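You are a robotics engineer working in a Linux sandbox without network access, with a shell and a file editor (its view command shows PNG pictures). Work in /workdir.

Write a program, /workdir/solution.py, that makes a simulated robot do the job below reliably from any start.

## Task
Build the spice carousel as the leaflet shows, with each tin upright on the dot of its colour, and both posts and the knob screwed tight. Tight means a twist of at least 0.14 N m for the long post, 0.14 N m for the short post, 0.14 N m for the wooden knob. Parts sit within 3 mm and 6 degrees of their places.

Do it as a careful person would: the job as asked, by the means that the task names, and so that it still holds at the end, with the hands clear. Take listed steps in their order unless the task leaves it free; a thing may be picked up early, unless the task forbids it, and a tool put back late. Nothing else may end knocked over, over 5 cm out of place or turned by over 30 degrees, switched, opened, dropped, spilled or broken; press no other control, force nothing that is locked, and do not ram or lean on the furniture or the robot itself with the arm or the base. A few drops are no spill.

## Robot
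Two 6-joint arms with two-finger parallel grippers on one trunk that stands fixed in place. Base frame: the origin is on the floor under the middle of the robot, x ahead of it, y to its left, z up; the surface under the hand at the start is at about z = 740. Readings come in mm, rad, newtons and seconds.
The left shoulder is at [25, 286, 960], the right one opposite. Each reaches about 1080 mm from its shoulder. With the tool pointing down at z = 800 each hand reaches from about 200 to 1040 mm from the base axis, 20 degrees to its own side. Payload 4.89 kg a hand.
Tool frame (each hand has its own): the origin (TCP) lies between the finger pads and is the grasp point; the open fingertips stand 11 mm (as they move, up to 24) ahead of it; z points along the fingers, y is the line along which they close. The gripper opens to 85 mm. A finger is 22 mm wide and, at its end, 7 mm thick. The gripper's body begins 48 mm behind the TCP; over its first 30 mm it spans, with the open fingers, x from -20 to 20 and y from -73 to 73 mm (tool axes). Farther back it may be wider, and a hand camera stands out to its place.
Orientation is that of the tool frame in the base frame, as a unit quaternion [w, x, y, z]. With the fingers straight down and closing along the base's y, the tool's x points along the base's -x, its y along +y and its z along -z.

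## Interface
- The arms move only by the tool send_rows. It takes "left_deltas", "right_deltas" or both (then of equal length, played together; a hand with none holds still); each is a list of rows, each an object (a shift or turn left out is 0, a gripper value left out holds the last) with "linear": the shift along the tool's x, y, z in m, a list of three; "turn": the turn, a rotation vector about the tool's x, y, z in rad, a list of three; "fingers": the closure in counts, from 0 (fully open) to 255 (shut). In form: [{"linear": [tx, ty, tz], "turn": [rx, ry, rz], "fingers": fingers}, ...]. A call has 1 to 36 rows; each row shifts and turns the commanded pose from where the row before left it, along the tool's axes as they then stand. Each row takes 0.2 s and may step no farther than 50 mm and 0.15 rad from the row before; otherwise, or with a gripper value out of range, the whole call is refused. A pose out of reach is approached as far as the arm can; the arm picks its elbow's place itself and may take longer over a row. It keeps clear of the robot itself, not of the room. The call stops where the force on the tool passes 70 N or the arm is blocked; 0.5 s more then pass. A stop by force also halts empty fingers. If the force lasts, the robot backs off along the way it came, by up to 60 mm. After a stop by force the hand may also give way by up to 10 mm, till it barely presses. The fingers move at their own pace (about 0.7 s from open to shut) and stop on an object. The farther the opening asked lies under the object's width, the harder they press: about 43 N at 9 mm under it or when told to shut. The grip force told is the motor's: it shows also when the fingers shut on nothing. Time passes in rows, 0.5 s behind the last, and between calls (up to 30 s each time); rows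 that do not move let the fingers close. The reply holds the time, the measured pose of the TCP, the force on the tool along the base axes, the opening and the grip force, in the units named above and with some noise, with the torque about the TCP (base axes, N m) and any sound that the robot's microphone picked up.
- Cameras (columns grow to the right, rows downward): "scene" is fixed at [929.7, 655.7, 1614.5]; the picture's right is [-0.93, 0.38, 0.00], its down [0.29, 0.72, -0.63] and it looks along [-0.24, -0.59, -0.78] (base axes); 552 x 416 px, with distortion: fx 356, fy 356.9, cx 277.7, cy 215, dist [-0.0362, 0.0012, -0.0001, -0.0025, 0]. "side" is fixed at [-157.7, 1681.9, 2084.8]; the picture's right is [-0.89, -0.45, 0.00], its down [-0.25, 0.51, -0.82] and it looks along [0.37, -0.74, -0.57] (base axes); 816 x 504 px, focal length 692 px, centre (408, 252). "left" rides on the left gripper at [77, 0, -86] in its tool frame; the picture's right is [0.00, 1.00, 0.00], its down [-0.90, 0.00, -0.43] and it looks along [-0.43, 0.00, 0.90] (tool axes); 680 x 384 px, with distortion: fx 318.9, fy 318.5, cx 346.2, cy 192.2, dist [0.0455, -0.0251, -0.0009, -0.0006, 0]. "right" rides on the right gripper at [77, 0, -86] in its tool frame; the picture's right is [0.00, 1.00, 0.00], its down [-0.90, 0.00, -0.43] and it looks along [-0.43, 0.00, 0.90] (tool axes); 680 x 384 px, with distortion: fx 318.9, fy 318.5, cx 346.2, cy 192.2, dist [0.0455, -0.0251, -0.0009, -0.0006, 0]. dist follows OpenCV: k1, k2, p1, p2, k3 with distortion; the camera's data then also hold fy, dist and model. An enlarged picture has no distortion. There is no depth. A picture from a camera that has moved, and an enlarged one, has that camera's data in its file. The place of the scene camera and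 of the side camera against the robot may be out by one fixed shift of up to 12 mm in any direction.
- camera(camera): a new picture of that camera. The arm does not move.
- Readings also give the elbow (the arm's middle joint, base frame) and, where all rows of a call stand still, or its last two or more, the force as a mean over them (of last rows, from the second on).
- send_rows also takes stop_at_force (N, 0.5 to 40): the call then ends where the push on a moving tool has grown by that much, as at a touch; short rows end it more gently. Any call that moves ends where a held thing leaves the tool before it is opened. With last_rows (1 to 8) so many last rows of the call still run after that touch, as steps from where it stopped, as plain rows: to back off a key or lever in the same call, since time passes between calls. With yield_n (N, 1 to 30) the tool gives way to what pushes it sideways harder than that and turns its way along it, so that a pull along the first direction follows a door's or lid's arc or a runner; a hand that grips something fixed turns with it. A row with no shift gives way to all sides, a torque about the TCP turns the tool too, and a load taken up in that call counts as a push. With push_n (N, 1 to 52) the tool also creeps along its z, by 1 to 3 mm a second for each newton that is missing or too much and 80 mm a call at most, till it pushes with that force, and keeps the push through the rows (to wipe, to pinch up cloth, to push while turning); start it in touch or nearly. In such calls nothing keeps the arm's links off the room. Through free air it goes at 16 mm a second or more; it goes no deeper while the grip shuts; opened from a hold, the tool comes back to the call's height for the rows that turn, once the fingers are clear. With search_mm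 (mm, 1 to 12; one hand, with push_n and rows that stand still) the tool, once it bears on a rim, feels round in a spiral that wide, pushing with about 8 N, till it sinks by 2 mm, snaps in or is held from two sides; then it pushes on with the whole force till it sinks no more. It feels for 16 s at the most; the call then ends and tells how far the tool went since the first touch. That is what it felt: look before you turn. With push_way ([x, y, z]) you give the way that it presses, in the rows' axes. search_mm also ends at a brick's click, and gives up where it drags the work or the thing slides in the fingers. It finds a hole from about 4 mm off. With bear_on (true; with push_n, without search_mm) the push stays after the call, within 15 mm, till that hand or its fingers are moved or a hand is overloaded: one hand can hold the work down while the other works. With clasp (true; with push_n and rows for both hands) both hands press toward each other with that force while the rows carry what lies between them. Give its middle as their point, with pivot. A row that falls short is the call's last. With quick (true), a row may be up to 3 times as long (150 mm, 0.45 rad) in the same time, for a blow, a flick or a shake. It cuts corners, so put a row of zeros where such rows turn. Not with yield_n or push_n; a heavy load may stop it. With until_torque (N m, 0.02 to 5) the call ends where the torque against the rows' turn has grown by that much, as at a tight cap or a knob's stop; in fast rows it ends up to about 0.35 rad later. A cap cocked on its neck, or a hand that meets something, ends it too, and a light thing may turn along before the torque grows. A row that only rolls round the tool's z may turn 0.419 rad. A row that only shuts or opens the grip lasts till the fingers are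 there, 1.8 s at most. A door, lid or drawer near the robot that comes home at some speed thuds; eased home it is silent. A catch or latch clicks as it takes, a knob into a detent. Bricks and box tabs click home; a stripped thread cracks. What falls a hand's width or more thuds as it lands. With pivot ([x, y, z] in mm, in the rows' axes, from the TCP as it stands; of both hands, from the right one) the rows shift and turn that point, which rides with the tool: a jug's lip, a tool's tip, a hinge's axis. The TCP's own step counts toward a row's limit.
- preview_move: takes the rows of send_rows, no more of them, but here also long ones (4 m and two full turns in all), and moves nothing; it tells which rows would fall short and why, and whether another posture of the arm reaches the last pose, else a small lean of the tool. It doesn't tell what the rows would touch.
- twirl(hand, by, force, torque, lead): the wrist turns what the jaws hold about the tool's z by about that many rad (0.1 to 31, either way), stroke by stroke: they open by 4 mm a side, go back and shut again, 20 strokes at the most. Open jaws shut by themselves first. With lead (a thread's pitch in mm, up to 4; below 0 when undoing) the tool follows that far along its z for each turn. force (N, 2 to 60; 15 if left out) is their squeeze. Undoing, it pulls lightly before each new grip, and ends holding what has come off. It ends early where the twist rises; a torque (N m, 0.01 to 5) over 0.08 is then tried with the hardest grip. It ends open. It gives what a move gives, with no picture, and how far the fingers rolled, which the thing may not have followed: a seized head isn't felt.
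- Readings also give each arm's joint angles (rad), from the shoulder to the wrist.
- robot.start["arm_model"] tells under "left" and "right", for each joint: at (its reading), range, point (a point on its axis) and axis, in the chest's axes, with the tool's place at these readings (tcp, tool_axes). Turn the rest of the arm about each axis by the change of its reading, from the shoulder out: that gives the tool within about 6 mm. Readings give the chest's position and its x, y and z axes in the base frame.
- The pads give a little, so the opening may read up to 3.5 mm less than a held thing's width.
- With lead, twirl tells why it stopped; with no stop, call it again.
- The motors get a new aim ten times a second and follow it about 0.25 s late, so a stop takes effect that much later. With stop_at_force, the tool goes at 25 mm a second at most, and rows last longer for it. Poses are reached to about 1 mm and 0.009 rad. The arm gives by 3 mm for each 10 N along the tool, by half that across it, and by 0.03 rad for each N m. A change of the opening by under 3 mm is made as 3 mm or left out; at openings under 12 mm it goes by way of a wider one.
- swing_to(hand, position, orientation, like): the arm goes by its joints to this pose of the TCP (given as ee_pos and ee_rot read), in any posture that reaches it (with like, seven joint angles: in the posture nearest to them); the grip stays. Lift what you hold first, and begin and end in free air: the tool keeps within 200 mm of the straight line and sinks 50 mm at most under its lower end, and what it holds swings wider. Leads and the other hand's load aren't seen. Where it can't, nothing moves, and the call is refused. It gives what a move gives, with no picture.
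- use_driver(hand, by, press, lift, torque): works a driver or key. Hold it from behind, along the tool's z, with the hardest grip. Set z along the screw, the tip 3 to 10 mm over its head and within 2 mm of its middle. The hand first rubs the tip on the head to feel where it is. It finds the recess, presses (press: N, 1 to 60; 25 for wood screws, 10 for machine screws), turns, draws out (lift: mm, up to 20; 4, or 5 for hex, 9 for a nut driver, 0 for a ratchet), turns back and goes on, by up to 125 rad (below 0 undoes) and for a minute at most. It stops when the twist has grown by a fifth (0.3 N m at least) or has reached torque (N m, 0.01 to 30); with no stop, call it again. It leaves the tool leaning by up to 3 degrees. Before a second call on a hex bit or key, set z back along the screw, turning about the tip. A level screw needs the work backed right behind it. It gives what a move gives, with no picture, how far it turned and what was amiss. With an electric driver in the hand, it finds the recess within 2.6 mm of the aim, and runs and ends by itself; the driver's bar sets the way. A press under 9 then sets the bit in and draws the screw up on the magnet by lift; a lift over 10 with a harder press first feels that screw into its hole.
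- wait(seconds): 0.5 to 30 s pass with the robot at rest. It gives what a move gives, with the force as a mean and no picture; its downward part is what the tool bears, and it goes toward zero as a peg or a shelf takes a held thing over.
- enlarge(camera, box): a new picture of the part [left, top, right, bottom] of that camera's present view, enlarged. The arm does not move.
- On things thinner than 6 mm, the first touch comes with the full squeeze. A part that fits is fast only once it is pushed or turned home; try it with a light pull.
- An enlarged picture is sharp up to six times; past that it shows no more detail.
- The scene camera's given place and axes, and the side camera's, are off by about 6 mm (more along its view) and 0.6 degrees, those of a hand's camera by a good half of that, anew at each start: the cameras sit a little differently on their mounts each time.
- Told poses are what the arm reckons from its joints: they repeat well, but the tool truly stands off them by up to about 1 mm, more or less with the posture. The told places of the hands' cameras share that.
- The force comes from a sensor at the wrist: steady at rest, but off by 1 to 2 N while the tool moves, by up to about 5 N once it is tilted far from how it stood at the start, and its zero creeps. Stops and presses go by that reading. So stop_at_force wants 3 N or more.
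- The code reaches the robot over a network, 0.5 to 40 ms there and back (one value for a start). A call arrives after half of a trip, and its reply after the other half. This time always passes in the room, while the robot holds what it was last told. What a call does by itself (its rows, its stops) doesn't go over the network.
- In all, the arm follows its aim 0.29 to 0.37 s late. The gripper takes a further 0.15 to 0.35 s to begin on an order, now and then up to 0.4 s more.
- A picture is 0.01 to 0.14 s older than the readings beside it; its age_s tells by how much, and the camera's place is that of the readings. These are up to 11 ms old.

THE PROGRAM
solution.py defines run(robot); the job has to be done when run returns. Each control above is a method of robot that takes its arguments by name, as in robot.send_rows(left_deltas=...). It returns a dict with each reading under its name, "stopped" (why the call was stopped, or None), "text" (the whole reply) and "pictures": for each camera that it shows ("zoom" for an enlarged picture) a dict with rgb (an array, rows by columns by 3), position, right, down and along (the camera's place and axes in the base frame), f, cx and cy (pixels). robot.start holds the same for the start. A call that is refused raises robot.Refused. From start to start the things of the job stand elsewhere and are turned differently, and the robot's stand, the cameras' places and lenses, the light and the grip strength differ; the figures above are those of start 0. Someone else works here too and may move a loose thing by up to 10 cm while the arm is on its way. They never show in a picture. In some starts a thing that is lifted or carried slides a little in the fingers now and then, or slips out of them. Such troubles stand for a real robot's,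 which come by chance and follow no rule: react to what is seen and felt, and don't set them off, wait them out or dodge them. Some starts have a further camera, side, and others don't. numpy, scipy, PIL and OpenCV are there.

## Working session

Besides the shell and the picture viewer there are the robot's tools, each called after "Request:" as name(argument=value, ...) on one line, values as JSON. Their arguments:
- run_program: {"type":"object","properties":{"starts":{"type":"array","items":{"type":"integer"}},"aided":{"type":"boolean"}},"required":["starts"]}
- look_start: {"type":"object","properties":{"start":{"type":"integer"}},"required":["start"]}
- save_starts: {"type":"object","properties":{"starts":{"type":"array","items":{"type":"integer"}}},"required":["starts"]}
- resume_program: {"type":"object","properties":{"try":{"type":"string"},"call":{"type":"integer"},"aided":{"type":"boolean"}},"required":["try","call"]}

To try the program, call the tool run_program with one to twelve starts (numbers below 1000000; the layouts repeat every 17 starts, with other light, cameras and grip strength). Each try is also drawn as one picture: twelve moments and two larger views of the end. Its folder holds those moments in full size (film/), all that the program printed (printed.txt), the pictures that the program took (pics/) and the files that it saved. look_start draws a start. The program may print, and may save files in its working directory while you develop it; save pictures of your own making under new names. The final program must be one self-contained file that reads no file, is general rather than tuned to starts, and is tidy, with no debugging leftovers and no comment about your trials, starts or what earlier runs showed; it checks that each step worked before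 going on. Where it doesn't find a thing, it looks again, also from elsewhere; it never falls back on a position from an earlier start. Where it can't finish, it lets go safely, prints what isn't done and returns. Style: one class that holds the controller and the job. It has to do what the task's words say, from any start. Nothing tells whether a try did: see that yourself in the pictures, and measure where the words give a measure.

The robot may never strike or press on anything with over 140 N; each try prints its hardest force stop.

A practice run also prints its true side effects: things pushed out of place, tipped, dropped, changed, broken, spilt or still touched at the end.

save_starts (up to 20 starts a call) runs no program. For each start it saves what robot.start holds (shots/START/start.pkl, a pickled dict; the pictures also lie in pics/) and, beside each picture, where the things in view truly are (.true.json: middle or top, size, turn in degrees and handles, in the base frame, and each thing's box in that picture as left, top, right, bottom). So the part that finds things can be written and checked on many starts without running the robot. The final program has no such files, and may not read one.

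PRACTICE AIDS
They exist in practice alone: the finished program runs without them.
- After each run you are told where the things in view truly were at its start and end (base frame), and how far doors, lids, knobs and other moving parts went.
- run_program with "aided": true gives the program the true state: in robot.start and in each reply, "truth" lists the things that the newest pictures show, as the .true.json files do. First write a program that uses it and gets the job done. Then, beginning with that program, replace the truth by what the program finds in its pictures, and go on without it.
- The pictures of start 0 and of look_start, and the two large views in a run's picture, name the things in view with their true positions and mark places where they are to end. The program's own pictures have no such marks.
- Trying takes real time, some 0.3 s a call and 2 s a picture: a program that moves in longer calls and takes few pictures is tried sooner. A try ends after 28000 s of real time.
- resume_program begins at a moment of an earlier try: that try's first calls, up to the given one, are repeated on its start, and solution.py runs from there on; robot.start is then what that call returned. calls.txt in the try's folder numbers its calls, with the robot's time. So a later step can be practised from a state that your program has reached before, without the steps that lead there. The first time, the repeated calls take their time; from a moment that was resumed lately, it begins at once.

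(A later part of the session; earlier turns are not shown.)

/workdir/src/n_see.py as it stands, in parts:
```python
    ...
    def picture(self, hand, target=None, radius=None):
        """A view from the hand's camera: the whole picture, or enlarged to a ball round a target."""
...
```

```bash
cd /workdir; grep -v -e saved -e hover -e closed -e found runs/019*/log.txt | tail -n +17 | cut -c1-150
```

```text
[112 237s]  insert [-0.4   0.45  0.01] F [0.4, -0.3, -2.5] T [-0.06, 0.02, 0.02] w 30.1 stopped in row 16 (left hand): the force on the tool changed b
[121 253s]  verify large carrier moved [-0.5  0.  -0.1] 0.1deg off seat [0.13 0.45 0.09] tilt 0.1 score 0.83
[121 253s] plan long post right (0, 72, 3) direct cost 4.2 open 42 room 10.8
[128 270s]  mate large carrier [1.16 1.65 0.19] yaw -0.0 score 0.76 at [690.12   4.74 769.19]
[134 279s]  inspect long post [ 0.9 -0.  -0.1] 0.3deg score 0.54 at [ 888.25 -179.87  816.28] az 1.000
[134 279s] plan long post right (0, 72, 3) direct cost 3.7 open 42 room 10.8
[144 295s]  load [0.1 0.2 0.3] 0.8deg s0.58 | [-4.7 -0.   8.8] 2.3deg s0.44 |
[146 300s]  load [ 0.2  0.1 -0.1] 0.1deg s0.70 | [-2.4  0.1 11.3] 13.1deg s0.43 |
[147 300s]  mate large carrier [0.03 0.16 0.22] yaw 0.0 score 0.71 at [690.15   4.9  769.41]
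[152 309s]  insert [-0.17 -0.67  3.83] F [1.2, -0.3, -0.5] T [-0.06, 0.03, 0.0] w 24.1 stopped in row 13 (right hand): the force on the tool changed b
[153 377s] twirl {'rolled': 18.326, 'why': None, 'f': [-0.2, 0.4, -0.9]}
[154 398s] twirl {'rolled': 0.157, 'why': 'the twist at the wrist rose to the torque asked for', 'f': [0.5, -0.1, -0.5]}
[163 412s]  mate large carrier [-0.28 -0.18  0.13] yaw -0.0 score 0.77 at [689.87   4.72 769.54]
[163 412s]  verify long post moved [-0.9 -1.1  0.5] 0.2deg off seat [ 0.12 -0.43 -0.02] tilt 0.2 score 0.69
[228 488s] twists {'t': array([-0.01,  0.1 ,  0.12,  0.12,  0.18,  0.18,  0.14,  0.15,  0.15,  0.2 ,  0.22,  0.17,  0.23,  0.18,  0.24,  0.18,  0.28, 
[230 493s] plan white right (0, 55, 13) direct cost 3.3 open 62 room 37.6
[237 508s]  inspect white [-0.2  0.1  0.2] 0.2deg score 0.69 at [ 655.82 -455.73  778.45] az 0.974
[237 508s] plan white right (0, 55, 13) direct cost 2.8 open 62 room 37.5
[247 527s]  load [-0.1 -1.2 -0.5] 0.3deg s0.73 | [-0.1 -1.2 -0.5] 0.3deg s0.73 |
[250 537s]  load [ 0.5  1.1 -0.2] 0.1deg s0.69 | [ 8.4 -0.3 -6.1] 4.2deg s0.54 |
[251 537s]  mate large carrier [ 0.4  -0.29  0.  ] yaw -0.1 score 0.63 at [690.28   4.43 769.55]
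[256 548s]  insert [ 0.43 -0.46 -1.57] F [0.5, -1.6, 5.7] T [-0.25, -0.02, 0.0] w 44.4 
[258 553s]  load [ 0.1  0.1 -0.2] 0.1deg s0.69 | [ 0.1  0.1 -0.2] 0.1deg s0.69 |
[260 557s]  load [-0.2  0.5  0.4] 0.1deg s0.64 | [-0.3  0.5  0.5] 0.1deg s0.64 |
[262 563s]  down [-0.17 -0.1   0.12] F [0.2, 0.0, 0.4] T [-0.01, -0.01, 0.0] w 44.4 stopped in row 12 (right hand): the force on the tool changed by a
[301 644s] stayed {'name': 'small carrier', 'score': 0.76}
[301 644s] stayed {'name': 'yellow', 'score': 0.7}
[301 644s] stayed {'name': 'red', 'score': 0.73}
[301 644s] stayed {'name': 'orange', 'score': 0.66}
[301 644s] stayed {'name': 'white', 'score': 0.54}
[301 644s] stayed {'name': 'pink', 'score': 0.67}
[301 644s] stayed {'name': 'teal', 'score': 0.74}
[301 644s] stayed {'name': 'beige', 'score': 0.75}
[301 644s] stayed {'name': 'green', 'score': 0.67}
[301 644s] stayed {'name': 'blue', 'score': 0.71}
[301 644s] stayed {'name': 'purple', 'score': 0.72}
[301 644s] stayed {'name': 'grey', 'score': 0.65}
[301 644s] stayed {'name': 'brown', 'score': 0.6}
[301 644s] stayed {'name': 'ring', 'score': 0.8}
[301 644s] stayed {'name': 'knob', 'score': 0.54}
[301 644s] stayed {'name': 'short post', 'score': 0.5}
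[301 644s] plan white left (0, 55, 13) direct cost 3.1 open 62 room 38.0
[307 657s]  mate large carrier [-0.23 -0.8  -1.7 ] yaw 0.2 score 0.69 at [689.1    2.24 768.67]
[313 668s]  inspect white [-0.6 -0.9 -1.5] 0.7deg score 0.69 at [508.32  61.32 773.8 ] az 1.000
[313 668s] plan white left (0, 55, 13) direct cost 2.6 open 62 room 38.0
[316 674s] trouble {'why': 'the white tin has been moved'}
[355 762s] stayed {'name': 'small carrier', 'score': 0.8}
[355 762s] stayed {'name': 'yellow', 'score': 0.74}
[355 762s] stayed {'name': 'red', 'score': 0.74}
[355 762s] stayed {'name': 'orange', 'score': 0.73}
[355 762s] stayed {'name': 'pink', 'score': 0.74}
[355 762s] stayed {'name': 'teal', 'score': 0.69}
[355 762s] stayed {'name': 'beige', 'score': 0.67}
[355 762s] stayed {'name': 'green', 'score': 0.73}
[355 762s] stayed {'name': 'blue', 'score': 0.72}
[355 762s] stayed {'name': 'purple', 'score': 0.73}
[355 762s] stayed {'name': 'grey', 'score': 0.68}
[355 762s] stayed {'name': 'brown', 'score': 0.62}
[355 762s] stayed {'name': 'ring', 'score': 0.82}
[355 762s] stayed {'name': 'knob', 'score': 0.51}
[355 762s] stayed {'name': 'short post', 'score': 0.48}
[355 762s] plan white left (0, 55, 13) direct cost 3.1 open 62 room 38.0
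[362 778s]  mate large carrier [-0.22 -1.62 -1.87] yaw -0.2 score 0.67 at [688.92   2.12 768.77]
[368 790s]  inspect white [-0.   0.6 -0.7] 1.0deg score 0.65 at [486.33 141.74 773.97] az 1.000
[368 790s] plan white left (0, 55, 13) direct cost 2.6 open 62 room 38.0
[378 807s]  load [ 0.7 -0.3 -0.4] 0.3deg s0.76 | [ 0.7 -0.3 -0.5] 0.3deg s0.76 |
[380 812s]  load [-0.2 -0.4 -0.3] 0.2deg s0.81 | [-0.2 -0.4 -0.3] 0.2deg s0.81 |
[381 812s]  mate large carrier [ 0.09 -0.13  0.03] yaw 0.0 score 0.89 at [689.     2.   768.81]
[386 823s]  insert [ 0.58  0.48 -0.82] F [0.4, 0.2, -0.3] T [0.01, 0.03, 0.02] w 44.4 stopped in row 21 (left hand): the force on the tool changed by 
[395 837s]  mate large carrier [ 0.07  0.34 -0.09] yaw -0.2 score 0.68 at [689.07   2.34 768.71]
[395 837s]  verify white moved [-0.4  0.8 -0.1] 0.5deg off seat [ 0.56 -0.21 -0.71] tilt 0.5 score 0.69
[395 837s] plan purple right (0, 55, 13) direct cost 3.1 open 62 room 38.0
[404 860s]  mate large carrier [1.17 1.77 0.48] yaw 0.0 score 0.67 at [690.25   4.1  769.19]
[410 872s]  inspect purple [-0.1  0.1  0.8] 0.2deg score 0.66 at [ 815.58 -329.79  783.67] az 1.000
[410 872s] plan purple right (0, 55, 13) direct cost 2.6 open 62 room 38.0
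[420 894s]  load [ 0.4  0.2 -0.7] 0.3deg s0.77 | [ 0.4  0.2 -0.7] 0.3deg s0.77 |
[422 900s]  load [ 0.2 -0.4  0.3] 0.1deg s0.76 | [ 3.3 -0.1  9.5] 11.5deg s0.47 |
[423 900s]  mate large carrier [-0.37 -0.42  0.39] yaw -0.1 score 0.63 at [689.88   3.68 769.58]
[428 911s]  insert [-0.16  0.58 -1.95] F [-0.3, -1.0, 5.2] T [-0.09, 0.13, 0.03] w 44.1 
[430 915s]  load [ 0.2  0.2 -0.2] 0.2deg s0.75 | [ 0.2  0.2 -0.2] 0.2deg s0.75 |
[432 922s]  load [-0.2  0.  -0.1] 0.3deg s0.79 | [-0.2  0.  -0.1] 0.3deg s0.79 |
[434 928s]  down [ 0.19 -0.37  0.27] F [0.0, 0.2, -0.7] T [0.0, -0.05, 0.02] w 44.1 stopped in row 12 (right hand): the force on the tool changed by a
[473 1009s] stayed {'name': 'small carrier', 'score': 0.81}
[473 1009s] stayed {'name': 'yellow', 'score': 0.74}
[473 1009s] stayed {'name': 'red', 'score': 0.71}
[473 1009s] stayed {'name': 'orange', 'score': 0.7}
[473 1009s] stayed {'name': 'pink', 'score': 0.74}
[473 1009s] stayed {'name': 'teal', 'score': 0.7}
[473 1009s] stayed {'name': 'beige', 'score': 0.7}
[473 1009s] stayed {'name': 'green', 'score': 0.7}
[473 1009s] stayed {'name': 'blue', 'score': 0.73}
[473 1009s] stayed {'name': 'purple', 'score': 0.73}
[473 1009s] stayed {'name': 'grey', 'score': 0.66}
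[473 1009s] stayed {'name': 'brown', 'score': 0.65}
[473 1009s] stayed {'name': 'ring', 'score': 0.67}
[473 1009s] stayed {'name': 'knob', 'score': 0.5}
[473 1009s] stayed {'name': 'short post', 'score': 0.44}
[473 1009s] plan purple right (0, 55, 13) direct cost 3.1 open 62 room 38.0
[481 1032s]  mate large carrier [ 0.95  1.02 -1.68] yaw 0.2 score 0.66 at [689.8    4.07 769.2 ]
[487 1041s]  inspect purple [-0.1  1.1 -0.3] 0.5deg score 0.74 at [509.23  63.6  775.05] az 1.000
[487 1041s] plan purple right (0, 55, 13) direct cost 2.6 open 62 room 38.0
[497 1063s]  load [ 0.5  0.  -0.4] 0.3deg s0.78 | [ 0.5  0.  -0.4] 0.3deg s0.78 |
[499 1069s]  load [0.  0.1 0.1] 0.2deg s0.75 | [0.  0.1 0.1] 0.2deg s0.75 |
[500 1069s]  mate large carrier [ 0.08 -0.28  0.27] yaw 0.0 score 0.62 at [689.88   3.78 769.47]
[505 1080s]  insert [ 0.57  0.37 -1.15] F [0.3, 0.2, 0.0] T [-0.07, 0.04, 0.02] w 44.1 stopped in row 22 (right hand): the force on the tool changed b
[514 1096s]  mate large carrier [-0.15  0.74  0.13] yaw -0.2 score 0.52 at [689.73   4.53 769.6 ]
[514 1096s]  verify purple moved [-1.3 -1.5  2. ] 0.9deg off seat [ 1.6   1.46 -3.1 ] tilt 0.9 score 0.72
[514 1096s] plan orange right (0, 55, 13) direct cost 3.2 open 62 room 26.0
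[520 1106s]  inspect orange [ 0.2 -0.1  0.1] 0.3deg score 0.66 at [ 873.67 -239.9   783.4 ] az 1.000
[520 1106s] plan orange right (0, 55, 13) direct cost 2.7 open 62 room 25.9
[530 1123s]  load [ 0.4 -0.3 -0.8] 0.2deg s0.77 | [ 0.4 -0.3 -0.8] 0.2deg s0.77 |
[532 1129s]  load [ 0.3 -0.  -0.3] 0.1deg s0.72 | [ 0.3 -0.  -0.3] 0.1deg s0.72 |
[533 1129s]  mate large carrier [-0.22  0.27  0.77] yaw 0.1 score 0.59 at [689.52   4.79 770.36]
[538 1140s]  insert [-0.3  -0.35 -1.63] F [0.2, -0.3, 1.2] T [0.03, 0.07, 0.01] w 44.1 stopped in row 22 (right hand): the force on the tool changed b
[547 1156s]  mate large carrier [ 0.21 -0.44 -0.22] yaw -0.8 score 0.54 at [689.73   4.35 770.14]
[547 1156s]  verify orange moved [-2.3 -1.2  1. ] 0.9deg off seat [ 1.94  1.5  -2.67] tilt 0.9 score 0.75
[547 1156s] plan blue right (0, 55, 13) direct cost 3.2 open 62 room 29.3
[553 1167s]  inspect blue [-0.1 -0.1  0.1] 0.4deg score 0.69 at [ 554.27 -353.68  774.38] az 1.000
[553 1167s] plan blue right (0, 55, 13) direct cost 2.7 open 62 room 29.5
[563 1186s]  load [ 0.7  0.  -0.6] 0.2deg s0.74 | [ 0.7  0.  -0.6] 0.2deg s0.74 |
[565 1192s]  load [-0.9  0.1 -0.1] 0.2deg s0.77 | [-0.9  0.1 -0.1] 0.2deg s0.77 |
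[566 1192s]  mate large carrier [-0.86  0.44  0.75] yaw -1.1 score 0.56 at [688.86   4.79 770.89]
[571 1203s]  insert [ 0.83 -0.43 -2.46] F [-0.1, -0.9, 4.2] T [0.16, 0.14, 0.02] w 44.1 
[573 1207s]  load [0.5 0.2 0. ] 0.2deg s0.71 | [0.5 0.2 0. ] 0.2deg s0.71 |
[575 1212s]  load [-0.1 -0.3  0.2] 0.3deg s0.75 | [-0.1 -0.3  0.2] 0.3deg s0.75 |
[577 1218s]  down [ 0.3  -0.22  0.17] F [0.7, -0.1, -0.2] T [0.05, 0.07, 0.01] w 44.1 stopped in row 12 (right hand): the force on the tool changed by
[616 1299s] stayed {'name': 'small carrier', 'score': 0.76}
[616 1299s] stayed {'name': 'yellow', 'score': 0.69}
[616 1299s] stayed {'name': 'red', 'score': 0.75}
[616 1299s] stayed {'name': 'pink', 'score': 0.68}
[616 1299s] stayed {'name': 'teal', 'score': 0.75}
[616 1299s] stayed {'name': 'beige', 'score': 0.75}
[616 1299s] stayed {'name': 'green', 'score': 0.65}
[616 1299s] stayed {'name': 'blue', 'score': 0.69}
[616 1299s] stayed {'name': 'grey', 'score': 0.66}
[616 1299s] stayed {'name': 'brown', 'score': 0.59}
[616 1299s] stayed {'name': 'ring', 'score': 0.8}
[616 1299s] stayed {'name': 'knob', 'score': 0.55}
[616 1299s] stayed {'name': 'short post', 'score': 0.47}
[616 1299s] plan blue right (0, 55, 13) direct cost 3.2 open 62 room 32.0
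[624 1325s]  mate large carrier [ 0.49  0.87 -0.51] yaw 0.4 score 0.58 at [689.75   4.42 770.29]
[630 1336s]  inspect blue [ 1.1  0.7 -1.2] 0.7deg score 0.70 at [849.94 -77.09 774.35] az 1.000
[630 1336s] plan blue right (0, 55, 13) direct cost 2.7 open 62 room 32.8
[640 1357s]  load [ 0.5  0.2 -0.7] 0.2deg s0.75 | [ 0.5  0.2 -0.7] 0.2deg s0.75 |
[642 1363s]  load [-0.2 -0.4  0.2] 0.2deg s0.77 | [-0.2 -0.4  0.2] 0.2deg s0.77 |
[643 1363s]  mate large carrier [-0.93  0.01  0.53] yaw -1.0 score 0.58 at [688.82   4.44 770.82]
[648 1374s]  insert [ 0.2  -0.24 -2.11] F [0.4, -0.7, 1.1] T [0.1, 0.06, 0.01] w 44.1 stopped in row 23 (right hand): the force on the tool changed by
[657 1388s]  mate large carrier [ 1.08 -0.23 -0.41] yaw -1.0 score 0.55 at [689.9    4.21 770.42]
[657 1388s]  verify blue moved [-0.7 -1.2 -0.8] 0.1deg off seat [ 2.06  1.53 -1.33] tilt 0.1 score 0.69
[657 1388s] plan green right (0, 55, 13) direct cost 3.0 open 62 room 35.3
[663 1398s]  inspect green [ 0.   0.2 -0.1] 0.3deg score 0.67 at [ 795.53 -166.92  783.74] az 1.000
[663 1398s] plan green right (0, 55, 13) direct cost 2.5 open 62 room 35.4
[673 1416s]  load [ 0.7 -0.  -0.2] 0.2deg s0.76 | [ 0.7 -0.  -0.2] 0.2deg s0.76 |
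[675 1422s]  load [ 0.1  0.2 -0.3] 0.1deg s0.75 | [ 0.1  0.2 -0.3] 0.1deg s0.75 |
[676 1422s]  mate large carrier [-0.04  0.72  0.1 ] yaw -0.2 score 0.65 at [689.86   4.93 770.52]
[681 1432s]  insert [ 0.51  0.01 -0.52] F [-0.4, -0.3, 1.4] T [0.09, -0.01, 0.03] w 44.1 stopped in row 20 (right hand): the force on the tool changed
[690 1447s]  mate large carrier [-0.35 -0.39 -0.65] yaw 0.7 score 0.55 at [689.51   4.54 769.87]
[690 1447s]  verify green moved [-1.  -0.8  0.4] 0.4deg off seat [ 1.05  0.72 -0.95] tilt 0.4 score 0.73
[690 1447s] plan yellow left (0, 55, 13) direct cost 3.0 open 62 room 26.1
[698 1470s]  mate large carrier [-0.88 -1.87 -0.64] yaw -0.0 score 0.54 at [688.63   2.67 769.23]
[704 1479s]  inspect yellow [-1.5 -1.3 -0.9] 0.6deg score 0.68 at [ 656.2  -170.31  782.8 ] az 1.000
[704 1479s] plan yellow left (0, 55, 13) direct cost 2.5 open 62 room 25.9
[714 1495s]  load [ 0.5 -0.4 -0.6] 0.1deg s0.77 | [ 0.5 -0.4 -0.6] 0.1deg s0.77 |
[716 1501s]  load [ 0.6  0.1 -0.1] 0.1deg s0.82 | [3.5 0.2 8.9] 10.8deg s0.47 |
[717 1501s]  mate large carrier [-0.24 -0.07  0.21] yaw 0.1 score 0.71 at [688.4    2.6  769.44]
[722 1511s]  insert [ 0.65 -0.12  0.04] F [0.4, 0.4, 0.5] T [-0.1, 0.03, -0.01] w 44.4 stopped in row 20 (left hand): the force on the tool changed by
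[731 1528s]  mate large carrier [ 0.16  0.12 -0.52] yaw 0.3 score 0.52 at [688.56   2.72 768.92]
[731 1528s]  verify yellow moved [-1.1  0.6  0.9] 0.1deg off seat [ 1.54 -0.49 -0.88] tilt 0.1 score 0.75
[731 1528s] plan red right (0, 55, 13) direct cost 4.6 open 62 room 38.0
[739 1552s]  mate large carrier [0.99 1.62 0.71] yaw 0.0 score 0.55 at [689.54   4.34 769.63]
[745 1564s]  inspect red [-0.3  0.4  0. ] 0.4deg score 0.77 at [ 548.05 -249.59  774.65] az 1.000
[745 1564s] plan red right (0, 55, 13) direct cost 4.1 open 62 room 38.0
[755 1583s]  load [ 0.2 -0.1 -0.2] 0.3deg s0.75 | [ 0.2 -0.1 -0.2] 0.3deg s0.75 |
[757 1590s]  load [-0.1  0.6 -0.5] 0.2deg s0.68 | [2.  0.3 9.4] 11.2deg s0.47 |
[758 1590s]  mate large carrier [0.18 0.34 0.18] yaw 0.0 score 0.65 at [689.72   4.68 769.82]
[763 1600s]  insert [0.24 0.29 0.03] F [1.1, -0.2, 1.4] T [-0.03, 0.06, 0.04] w 44.1 stopped in row 21 (right hand): the force on the tool changed by 
[772 1618s]  mate large carrier [ 0.06 -0.46 -0.15] yaw -1.0 score 0.54 at [689.78   4.21 769.67]
[772 1618s]  verify red moved [1.2 0.3 0.8] 0.3deg off seat [-0.5   0.96 -0.79] tilt 0.3 score 0.71
[772 1618s] plan ring left (0, 6, 1) direct cost 4.3 open 62 room 11.5
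[780 1640s]  mate large carrier [-1.38 -1.75 -0.5 ] yaw -0.2 score 0.52 at [688.41   2.47 769.16]
[786 1651s]  inspect ring [-0.4  0.5 -0.4] 1.0deg score 0.79 at [553.49 413.63 744.48] az 1.000
[786 1651s] plan ring left (0, 6, 1) direct cost 3.9 open 62 room 10.4
[796 1671s]  load [ 0.5  0.4 -0.7] 0.3deg s0.70 | [ 0.5  0.4 -0.7] 0.3deg s0.70 |
[799 1680s]  load [-0.5 -1.  -0.4] 1.3deg s0.74 | [-0.8 -1.   0.2] 0.3deg s0.73 |
[800 1680s]  mate large carrier [ 0.28  0.04 -0.06] yaw 0.2 score 0.61 at [688.69   2.51 769.11]
[806 1695s]  insert [0.22 0.13 0.36] F [-0.7, 1.1, 0.5] T [-0.12, 0.05, -0.07] w 43.8 stopped in row 18 (left hand): the force on the tool changed by 
[815 1710s]  mate large carrier [0.05 0.08 0.01] yaw 0.0 score 0.51 at [688.74   2.59 769.12]
[815 1710s]  verify ring moved [-0.5  0.   0.5] 0.2deg off seat [ 0.72  0.01 -0.17] tilt 0.2 score 0.77
[815 1710s] plan small carrier left (0, 18, -2) direct cost 11.0 open 36 room 2.5
[821 1721s]  inspect small carrier [-0.1  0.1 -0.7] 0.1deg score 0.77 at [688.08 238.13 760.61] az 1.000
[821 1721s] plan small carrier left (0, 18, -2) direct cost 10.5 open 36 room 2.5
[831 1738s]  load [ 0.3 -0.1 -0.4] 0.1deg s0.84 | [ 0.3 -0.1 -0.4] 0.1deg s0.84 |
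[833 1744s]  load [-0.2 -0.2  0. ] 0.0deg s0.81 | [-0.2 -0.2  0. ] 0.0deg s0.81 |
[834 1744s]  mate large carrier [-0.39  1.9  -0.52] yaw 0.3 score 0.73 at [688.35   4.49 768.6 ]
[840 1758s]  insert [ 0.16 -0.52 -0.15] F [-0.2, -0.4, 0.4] T [0.02, 0.01, -0.04] w 30.1 stopped in row 17 (left hand): the force on the tool changed 
[849 1773s]  verify small carrier moved [-0.1 -0.1  0.2] 0.0deg off seat [ 0.26 -0.28 -0.36] tilt 0.0 score 0.84
[849 1773s] plan short post right (72, 35, 3) [ 829.25 -497.07  740.01] cost 14.4 open 42 room 12.5
[856 1794s]  inspect short post [0.  0.2 0.4] 0.1deg score 0.68 at [ 896.05 -304.    760.7 ] az 0.000
[856 1794s] plan short post right (72, 35, 3) [ 829.25 -497.07  740.01] cost 13.9 open 42 room 12.3
[866 1819s]  load [ 0.6 -0.8 -0.8] 0.3deg s0.64 | [ 0.6 -0.8 -0.8] 0.3deg s0.64 |
[869 1829s]  load [-1.2 -0.7 -0.5] 0.2deg s0.74 | [-1.3 -0.7 -0.4] 0.2deg s0.74 |
[871 1835s]  down [-0.04  0.06 -0.14] F [-1.7, -2.8, -4.4] T [0.77, -0.12, -0.35] w 24.1 stopped in row 13 (right hand): the force on the tool changed
[873 1840s] plan short post right (0, 45, 10) direct cost 3.3 open 42 room 16.9
[880 1855s]  mate small carrier [0.91 1.32 0.68] yaw 0.1 score 0.78 at [689.9    3.63 891.14]
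[886 1865s]  inspect short post [ 0.3  1.2 -0.3] 0.8deg score 0.57 at [ 829.46 -495.73  775.76] az 1.000
[886 1865s] plan short post right (0, 45, 10) direct cost 2.7 open 42 room 17.1
[896 1882s]  load [ 0.  -0.3 -0.8] 0.2deg s0.63 | [-0.7 -0.3  0.2] 0.7deg s0.61 |
[899 1891s]  load [0.1 0.5 0.1] 0.3deg s0.66 | [-0.1  0.5  0.4] 0.4deg s0.67 |
[900 1891s]  mate small carrier [-0.16  0.33 -0.13] yaw -0.0 score 0.78 at [689.74   3.96 891.01]
[905 1899s]  insert [0.15 0.36 8.47] F [0.9, -0.6, -1.0] T [0.09, 0.1, 0.0] w 23.4 stopped in row 12 (right hand): the force on the tool changed by as
[906 1906s]  search [-0.55 -0.24  2.36] F [2.3, 0.6, 0.4] T [0.05, 0.19, 0.03] w 23.4 stopped in row 5 (right hand): it sank and bears again, or is he
[907 1907s]  insert [ 0.   -0.    2.36] F [2.1, 0.2, 1.1] T [0.06, 0.2, 0.04] w 23.4 stopped in row 5 (right hand): the force on the tool changed by a
[908 1976s] twirl {'rolled': 18.326, 'why': None, 'f': [0.5, -0.3, -0.8]}
[909 1996s] twirl {'rolled': 0.017, 'why': 'the twist at the wrist rose to the torque asked for', 'f': [0.7, -0.6, 0.3]}
[918 2010s]  mate small carrier [-0.01 -0.1  -0.22] yaw 0.0 score 0.81 at [689.72   3.87 890.79]
[918 2010s]  verify short post moved [-0.5 -0.8  0.9] 0.3deg off seat [ 0.06 -0.19 -1.28] tilt 0.3 score 0.72
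[967 2067s] twists {'t': array([-0.02,  0.12,  0.12,  0.14,  0.14,  0.2 ,  0.2 ,  0.21,  0.2 ,  0.22,  0.2 ,  0.38,  0.34]), 'force': array([1.3, 0.7,
[969 2072s] plan beige right (0, 55, 13) direct cost 3.1 open 62 room 27.5
[976 2086s]  inspect beige [-0.2 -0.  -0.1] 0.2deg score 0.66 at [ 750.44 -414.    783.36] az 1.000
[976 2086s] plan beige right (0, 55, 13) direct cost 2.6 open 62 room 27.3
[986 2107s]  load [ 0.5 -0.  -0.4] 0.2deg s0.74 | [ 0.5 -0.  -0.4] 0.2deg s0.74 |
[989 2117s]  load [-0.6  0.2 -0.4] 0.1deg s0.69 | [-0.7  0.2 -0.4] 0.1deg s0.69 |
[990 2117s]  mate small carrier [0.26 0.47 0.19] yaw -0.3 score 0.67 at [689.98   4.33 890.97]
[994 2126s]  insert [ 0.47  0.05 -0.52] F [0.2, -0.9, 1.0] T [0.03, -0.01, 0.03] w 44.1 stopped in row 21 (right hand): the force on the tool changed 
[1003 2141s]  mate small carrier [-0.13 -0.18 -0.13] yaw 0.2 score 0.57 at [689.85   4.15 890.85]
[1003 2141s]  verify beige moved [ 0.3 -3.3  1.5] 0.7deg off seat [ 0.39  2.91 -2.04] tilt 0.7 score 0.65
[1003 2141s] plan grey right (0, 55, 13) direct cost 3.3 open 62 room 26.0
[1009 2152s]  inspect grey [-0.1  0.2  0.2] 0.5deg score 0.58 at [ 731.48 -242.83  783.64] az 1.000
[1009 2152s] plan grey right (0, 55, 13) direct cost 2.8 open 62 room 26.0
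[1019 2168s]  load [ 0.5  0.3 -0.4] 0.2deg s0.69 | [ 0.5  0.3 -0.4] 0.2deg s0.69 |
[1022 2177s]  load [ 0.9 -0.5 -0.2] 0.3deg s0.70 | [ 3.4 -0.4  9.1] 10.9deg s0.43 |
[1023 2177s]  mate small carrier [-0.3  -0.02  0.46] yaw -0.0 score 0.57 at [689.55   4.13 891.31]
[1028 2188s]  insert [-0.12 -0.04 -0.82] F [0.5, -0.9, -0.3] T [0.1, 0.06, 0.02] w 44.4 stopped in row 21 (right hand): the force on the tool changed 
[1037 2202s]  mate small carrier [0.32 0.01 0.01] yaw -2.1 score 0.53 at [689.87   4.14 891.32]
[1037 2202s]  verify grey moved [-1.7 -2.   1.5] 0.8deg off seat [ 0.67  3.28 -2.35] tilt 0.8 score 0.71
[1037 2202s] trouble {'why': 'the grey tin does not sit in its place'}
[1075 2285s] stayed {'name': 'pink', 'score': 0.73}
[1075 2285s] stayed {'name': 'teal', 'score': 0.77}
[1075 2285s] stayed {'name': 'brown', 'score': 0.65}
[1075 2285s] stayed {'name': 'knob', 'score': 0.49}
[1075 2285s] plan grey right (72, 45, 8) [ 669.25 -457.07  740.01] cost 14.9 open 62 room 6.6
[1082 2317s]  inspect grey [14.4 23.7 24.4] 151.4deg score 0.22 at [ 680.94 -425.05  783.49] az -0.414
[1082 2317s] trouble {'why': 'the grey tin is not where it was seen'}
[1120 2398s] stayed {'name': 'pink', 'score': 0.75}
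[1120 2398s] stayed {'name': 'teal', 'score': 0.74}
[1120 2398s] stayed {'name': 'brown', 'score': 0.64}
[1120 2398s] stayed {'name': 'knob', 'score': 0.52}
[1120 2398s] plan grey right (-72, 55, 8) [ 789.25 -457.07  740.01] cost 17.0 open 55 room 5.5
[1127 2431s]  inspect grey [17.4 26.9 22. ] 19.3deg score 0.22 at [ 816.98 -422.91  779.87] az -0.282
[1127 2431s] trouble {'why': 'the grey tin is not where it was seen'}
[1165 2512s] stayed {'name': 'pink', 'score': 0.66}
[1165 2512s] stayed {'name': 'teal', 'score': 0.73}
[1165 2512s] stayed {'name': 'brown', 'score': 0.66}
[1165 2512s] stayed {'name': 'knob', 'score': 0.53}
[1165 2512s] plan grey right ('ends', 7) [ 824.2  -458.84  761.91] cost 21.3 open 85 room 18.2
[1172 2546s]  inspect grey [-4.2 25.  28.6] 28.5deg score 0.22 at [ 790.85 -425.56  784.24] az -0.401
[1172 2546s] trouble {'why': 'the grey tin is not where it was seen'}
[1210 2626s] stayed {'name': 'pink', 'score': 0.74}
[1210 2626s] stayed {'name': 'teal', 'score': 0.77}
[1210 2626s] stayed {'name': 'brown', 'score': 0.64}
[1210 2626s] stayed {'name': 'knob', 'score': 0.5}
[1210 2626s] plan grey right (72, 45, 8) [ 669.25 -457.07  740.01] cost 14.8 open 62 room 6.8
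[1217 2660s]  inspect grey [19.7 25.2 22.5] 153.2deg score 0.22 at [ 689.65 -423.54  781.62] az -0.390
[1217 2660s] trouble {'why': 'the grey tin is not where it was seen'}
[1255 2740s] stayed {'name': 'pink', 'score': 0.75}
[1255 2740s] stayed {'name': 'teal', 'score': 0.74}
[1255 2740s] stayed {'name': 'brown', 'score': 0.65}
[1255 2740s] stayed {'name': 'knob', 'score': 0.52}
[1255 2740s] plan grey right (-90, 35, 8) [ 815.51 -453.93  761.91] cost 22.1 open 62 room 12.9
[1262 2775s]  inspect grey [16.  25.2 24.6] 27.1deg score 0.28 at [ 845.78 -424.42  782.85] az -0.393
[1262 2775s] plan grey right (-90, 35, 13) [ 815.51 -453.93  761.91] cost 20.6 open 62 room 15.8
[1265 2783s] trouble {'why': 'the grey tin has been moved'}
[1303 2862s] stayed {'name': 'pink', 'score': 0.67}
[1303 2862s] stayed {'name': 'teal', 'score': 0.73}
[1303 2862s] stayed {'name': 'brown', 'score': 0.66}
[1303 2862s] stayed {'name': 'knob', 'score': 0.53}
[1303 2862s] plan grey left (-72, 55, 13) [869.25 442.93 749.01] cost 14.1 open 62 room 16.0
[1309 2890s]  inspect grey [ 1.5 -1.9 -1.7] 1.1deg score 0.13 at [876.61 459.57 767.38] az 0.051
[1309 2890s] trouble {'why': 'the grey tin is not where it was seen'}
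[1309 2890s] Traceback (most recent call last):
  File "solution.py", line 1626, in run
    c.persist(i); c.save(str(i + 1))
    ~~~~~~~~~^^^
  File "solution.py", line 1561, in persist
    raise Trouble(why)
<run_path>.Trouble: the grey tin is not where it was seen

[1309 2890s] done 2185.456995487213 251.190182015
```

```bash
cd /workdir && export OMP_NUM_THREADS=1 OPENBLAS_NUM_THREADS=1
grep found runs/019*/log.txt | cut -c1-420 | sed 's/ 1\.00;/;/g' | tail -16; grep -e hover runs/019*/log.txt | awk '{printf "%s ",$4}'; echo; grep twists runs/019*/log.txt | tr -d ' ' | cut -c1-300; python - <<'E'
import pickle,glob,numpy as np
np.set_printoptions(precision=0,suppress=True)
for f in sorted(glob.glob('runs/019_start0/n*_inspect.pkl'))[:8]:
    d=pickle.load(open(f,'rb')); print(d['part']['name'],[(v['hand'][0],v['white']) for v in d['whole']])
E
```

```text
[47 90s]  found foot 1.13 [689.   3. 775.];
[47 90s]  found yellow 1.19 [ 657. -169.  784.]; red 1.19 [ 547. -250.  775.]; orange 1.17 [ 872. -240.  783.]; white 1.16 [ 656. -456.  778.] 0.97; pink 1.15 [ 732. -317.  784.]; teal 1.14 [ 730. -170.  783.]; beige 1.13 [ 751. -414.  784.]; green 1.11 [ 794. -168.  783.]; blue 1.09 [ 554. -353.  775.]; purple 1.09 [ 814. -330.  783.]; grey 1.00 [ 730. -243.  784.]; 
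[47 90s]  found ring 1.28 [554. 413. 745.]; ring 1.21 [869.  38. 746.];
[47 90s]  found long post 0.75 [ 887. -180.  816.];
[47 90s]  found knob 0.87 [ 876. -413.  765.];
[47 90s]  found short post 0.70 [ 896. -304.  761.] 0.00;
[256 548s] trouble {'why': 'the white tin found nothing to rest on'}
[355 762s]  found white 1.00 [486. 141. 775.];
[428 911s] trouble {'why': 'the purple tin found nothing to rest on'}
[571 1203s] trouble {'why': 'the blue tin found nothing to rest on'}
[1075 2285s]  found grey 0.41 [ 667. -449.  759.] -0.01;
[1120 2398s]  found grey 0.41 [ 800. -450.  758.] 0.01;
[1165 2512s]  found grey 0.46 [ 795. -451.  756.] 0.02;
[1210 2626s]  found grey 0.41 [ 670. -449.  759.] -0.00;
[1255 2740s]  found grey 0.41 [ 830. -450.  758.] 0.01;
[1303 2862s]  found grey 0.36 [875. 461. 769.] 0.04;
0.86 0.88 0.61 0.74 0.78 0.12 0.77 0.76 0.80 0.83 0.81 0.83 0.80 0.84 0.84 0.82 0.90 0.67 0.65 0.75 0.80 0.67 0.16 
[228488s]twists{'t':array([-0.01,0.1,0.12,0.12,0.18,0.18,0.14,0.15,0.15,0.2,0.22,0.17,0.23,0.18,0.24,0.18,0.28,0.25]),'force':array([2.9,1.3,1.2,0.3,1.1,0.7,1.4,1.1,0.8,0.9,0.6,0.6,0.9,0.9,0.7,0.7,1.2,1.2])}
[9672067s]twists{'t':array([-0.02,0.12,0.12,0.14,0.14,0.2,0.2,0.21,0.2,0.22,0.2,0.38,0.34]),'force':array([1.3,0.7,1.1,0.7,1.4,2.1,0.2,0.9,0.7,0.7,0.7,2.7,0.7])}
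ring [('l', array([129., 121., 102.], dtype=float32)), ('l', array([143., 134., 113.], dtype=float32))]
large carrier [('l', array([139., 129., 108.], dtype=float32)), ('l', array([162., 152., 128.], dtype=float32))]
long post [('r', array([194., 188., 165.], dtype=float32)), ('r', array([186., 180., 157.], dtype=float32))]
white [('r', array([158., 152., 130.], dtype=float32)), ('r', array([146., 141., 121.], dtype=float32))]
white [('l', array([158., 148., 125.], dtype=float32)), ('l', array([157., 146., 122.], dtype=float32))]
white [('l', array([180., 169., 142.], dtype=float32)), ('l', array([162., 151., 127.], dtype=float32))]
purple [('r', array([144., 130., 113.], dtype=float32)), ('r', array([121., 113.,  97.], dtype=float32))]
purple [('r', array([218., 211., 183.], dtype=float32)), ('r', array([209., 202., 176.], dtype=float32))]
```

```bash
cd /workdir && wc -l src/*.py && cat build.py && cat devruns/base.py devruns/r3.py
```

```text
  285 src/a_geom.py
  213 src/b_vision.py
  214 src/c_detect.py
  140 src/d_arm.py
  126 src/m_move.py
  245 src/n_see.py
   81 src/o_plan.py
  257 src/p_job.py
 1561 total
import glob,sys
# build.py [devfile]  -> solution.py
s=''.join(open(f).read() for f in sorted(glob.glob('/workdir/src/[a-y]_*.py')))
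s+=''.join(open(f).read() for f in sys.argv[1:]) if len(sys.argv)>1 else open('/workdir/src/z_run.py').read()
compile(s,'solution.py','exec')
open('/workdir/solution.py','w').write(s)


import pickle, time, os, sys, traceback
np.set_printoptions(precision=2, suppress=True, linewidth=200)
def pack(c, v):
    return dict(rgb=v.rgb.astype(np.uint8), told=v.told, f=v.f, centre=v.centre, tool=v.tool, width=v.width, white=v.white,
                hand='left' if v.mount is c.mounts['left'] else 'right')
def plain(c, o):
    if isinstance(o, Record):
        if hasattr(o, 'rgb'): return pack(c, o)
        return {k: plain(c, v) for k, v in vars(o).items() if k not in ('mate', 'views')}
    if isinstance(o, (list, tuple)): return [plain(c, v) for v in o]
    if isinstance(o, dict): return {k: plain(c, v) for k, v in o.items()}
    return o
class Counter:
    def __init__(self, robot): self.r, self.n, self.start, self.Refused = robot, 0, robot.start, robot.Refused
    def __getattr__(self, k):
        def f(**a):
            self.n += 1
            return getattr(self.r, k)(**a)
        return f
def diff(a, b, axes=np.eye(3)):
    return '%s %.1fdeg' % (((middle(Record(kind=a.kind, pose=b)) - middle(a)) @ axes).round(1), np.degrees(angle(a.pose[:3, 2], b[:3, 2])))
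class Dev(Carousel):
    k = 0
    keep = ('inspect', 'load', 'mate', 'hover', 'verify')
    def say(self, *a): print('[%d %.0fs]' % (self.robot.n, self.now['t']), *a, file=open('log.txt', 'a'), flush=True)
    def note(self, what, **d):
        D = Record(**d); self.k += 1; hand = d.get('hand')
        if what == 'plan': self.say('plan', D.part.name, D.move.hand, D.move.grip.name, 'direct' if D.move.direct else D.move.goal[:3, 3], 'cost %.1f open %.0f room %.1f' % (D.move.cost, D.move.take.opening, D.move.take.room))
        elif what == 'inspect': self.say(' inspect', D.part.name, diff(D.part, D.best.pose), 'score %.2f' % D.best.score, 'at', middle(D.best), 'az %.3f' % D.best.pose[2, 2])
        elif what == 'hover':
            t = Record(kind=D.part.kind, pose=D.part.pose); fit([t], D.views, (2, 1.5, 1, .7, .5), (2, 2, .3, .002, .002, .002), others=[p for p in self.parts if p is not D.part])
            self.say(' hover %.2f' % agreement([D.part], D.views, self.parts, 1.5), diff(D.part, t.pose))
        elif what == 'closed': self.say(' closed w %.1f grip %.0f' % (self.width(hand), self.now[hand + '_grip_force']), 'F', self.now[hand + '_ft_force'])
        elif what == 'load': self.say(' load', *['%s s%.2f |' % (diff(D.part, t.pose, D.tool[:3, :3]), t.score) for t in D.tries])
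        elif what == 'mate': self.say(' mate', D.part.name, (D.part.pose - D.before)[:3, 3], 'yaw %.1f' % np.degrees(rotvec(D.part.pose[:3, :3] @ D.before[:3, :3].T)[2]), 'score %.2f' % D.score, 'at', D.part.pose[:3, 3])
        elif what == 'found':
            if D.found: self.say(' found', *['%s %.2f %s %.2f;' % (p.name, p.score, middle(p).round(), p.pose[2, 2]) for p in D.found])
        elif what == 'verify': self.say(' verify', D.part.name, 'moved', diff(D.part, D.before), 'off seat', (D.part.pose - D.seat)[:3, 3], 'tilt %.1f' % np.degrees(angle(D.part.pose[:3, 2], Z)), 'score %.2f' % D.score)
        elif 'tool' in d: self.say(' ' + what, (self.tool(hand) - D.tool)[:3, 3], 'F', self.now[hand + '_ft_force'], 'T', self.now[hand + '_torque'], 'w', self.width(hand), (self.now['stopped'] or '')[:90])
        else: self.say(what, d)
        if what in self.keep:
            pickle.dump(plain(self, dict(d, what=what, mounts=self.mounts, parts=self.parts, fixtures=self.fixtures)), open('n%03d_%s.pkl' % (self.k, what), 'wb'))
    def save(self, tag):
        idx = lambda p: None if p is None else self.parts.index(p)
        st = dict(parts=[dict(plain(self, p), mate=idx(getattr(p, 'mate', None))) for p in self.parts], built=[idx(p) for p in self.built], fixtures=plain(self, self.fixtures),
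                  mounts=self.mounts, offsets=self.offsets, arms=plain(self, self.arms), lenses=plain(self, self.lenses), tours=self.tours, busy=self.busy, n=self.robot.n, k=self.k,
                  load=self.load and dict(vars(self.load), part=idx(self.load.part)))
        pickle.dump(st, open('state_%s.pkl' % tag, 'wb')); self.say('saved', tag)
    @classmethod
    def restore(cls, robot, f):
        st = pickle.load(open(f, 'rb')); c = cls.__new__(cls); c.robot, c.now = Counter(robot), dict(robot.start); c.robot.n = st['n']; c.k = st['k']
        c.parts = [Record(**p) for p in st['parts']]
        for p in c.parts: p.mate = None if p.mate is None else c.parts[p.mate]
        c.built = [c.parts[i] for i in st['built']]; c.fixtures = [Record(**p) for p in st['fixtures']]; c.mounts = st['mounts']; c.offsets = st['offsets']
        c.arms = {h: Record(**a) for h, a in st['arms'].items()}; c.level = 740.; c.tours = st['tours']; c.busy = st['busy']; c.setbacks = 0
        c.lenses = {h: Record(**l, mount=c.mounts[h], size=np.array(l['rgb'].shape[1::-1])) for h, l in st['lenses'].items()}
        c.load = st['load'] and Record(**dict(st['load'], part=c.parts[st['load']['part']]))
        return c
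def run(robot):
    c = Dev(Counter(robot)); t = time.time()
    try:
        for i in range(len(STEPS)):
            c.persist(i); c.save(str(i + 1))
            if c.setbacks > 4: return c.say('too many setbacks')
        for h in HANDS: c.park(h)
    except Exception: c.say(traceback.format_exc())
    c.say('done', time.time() - t, time.process_time())
```

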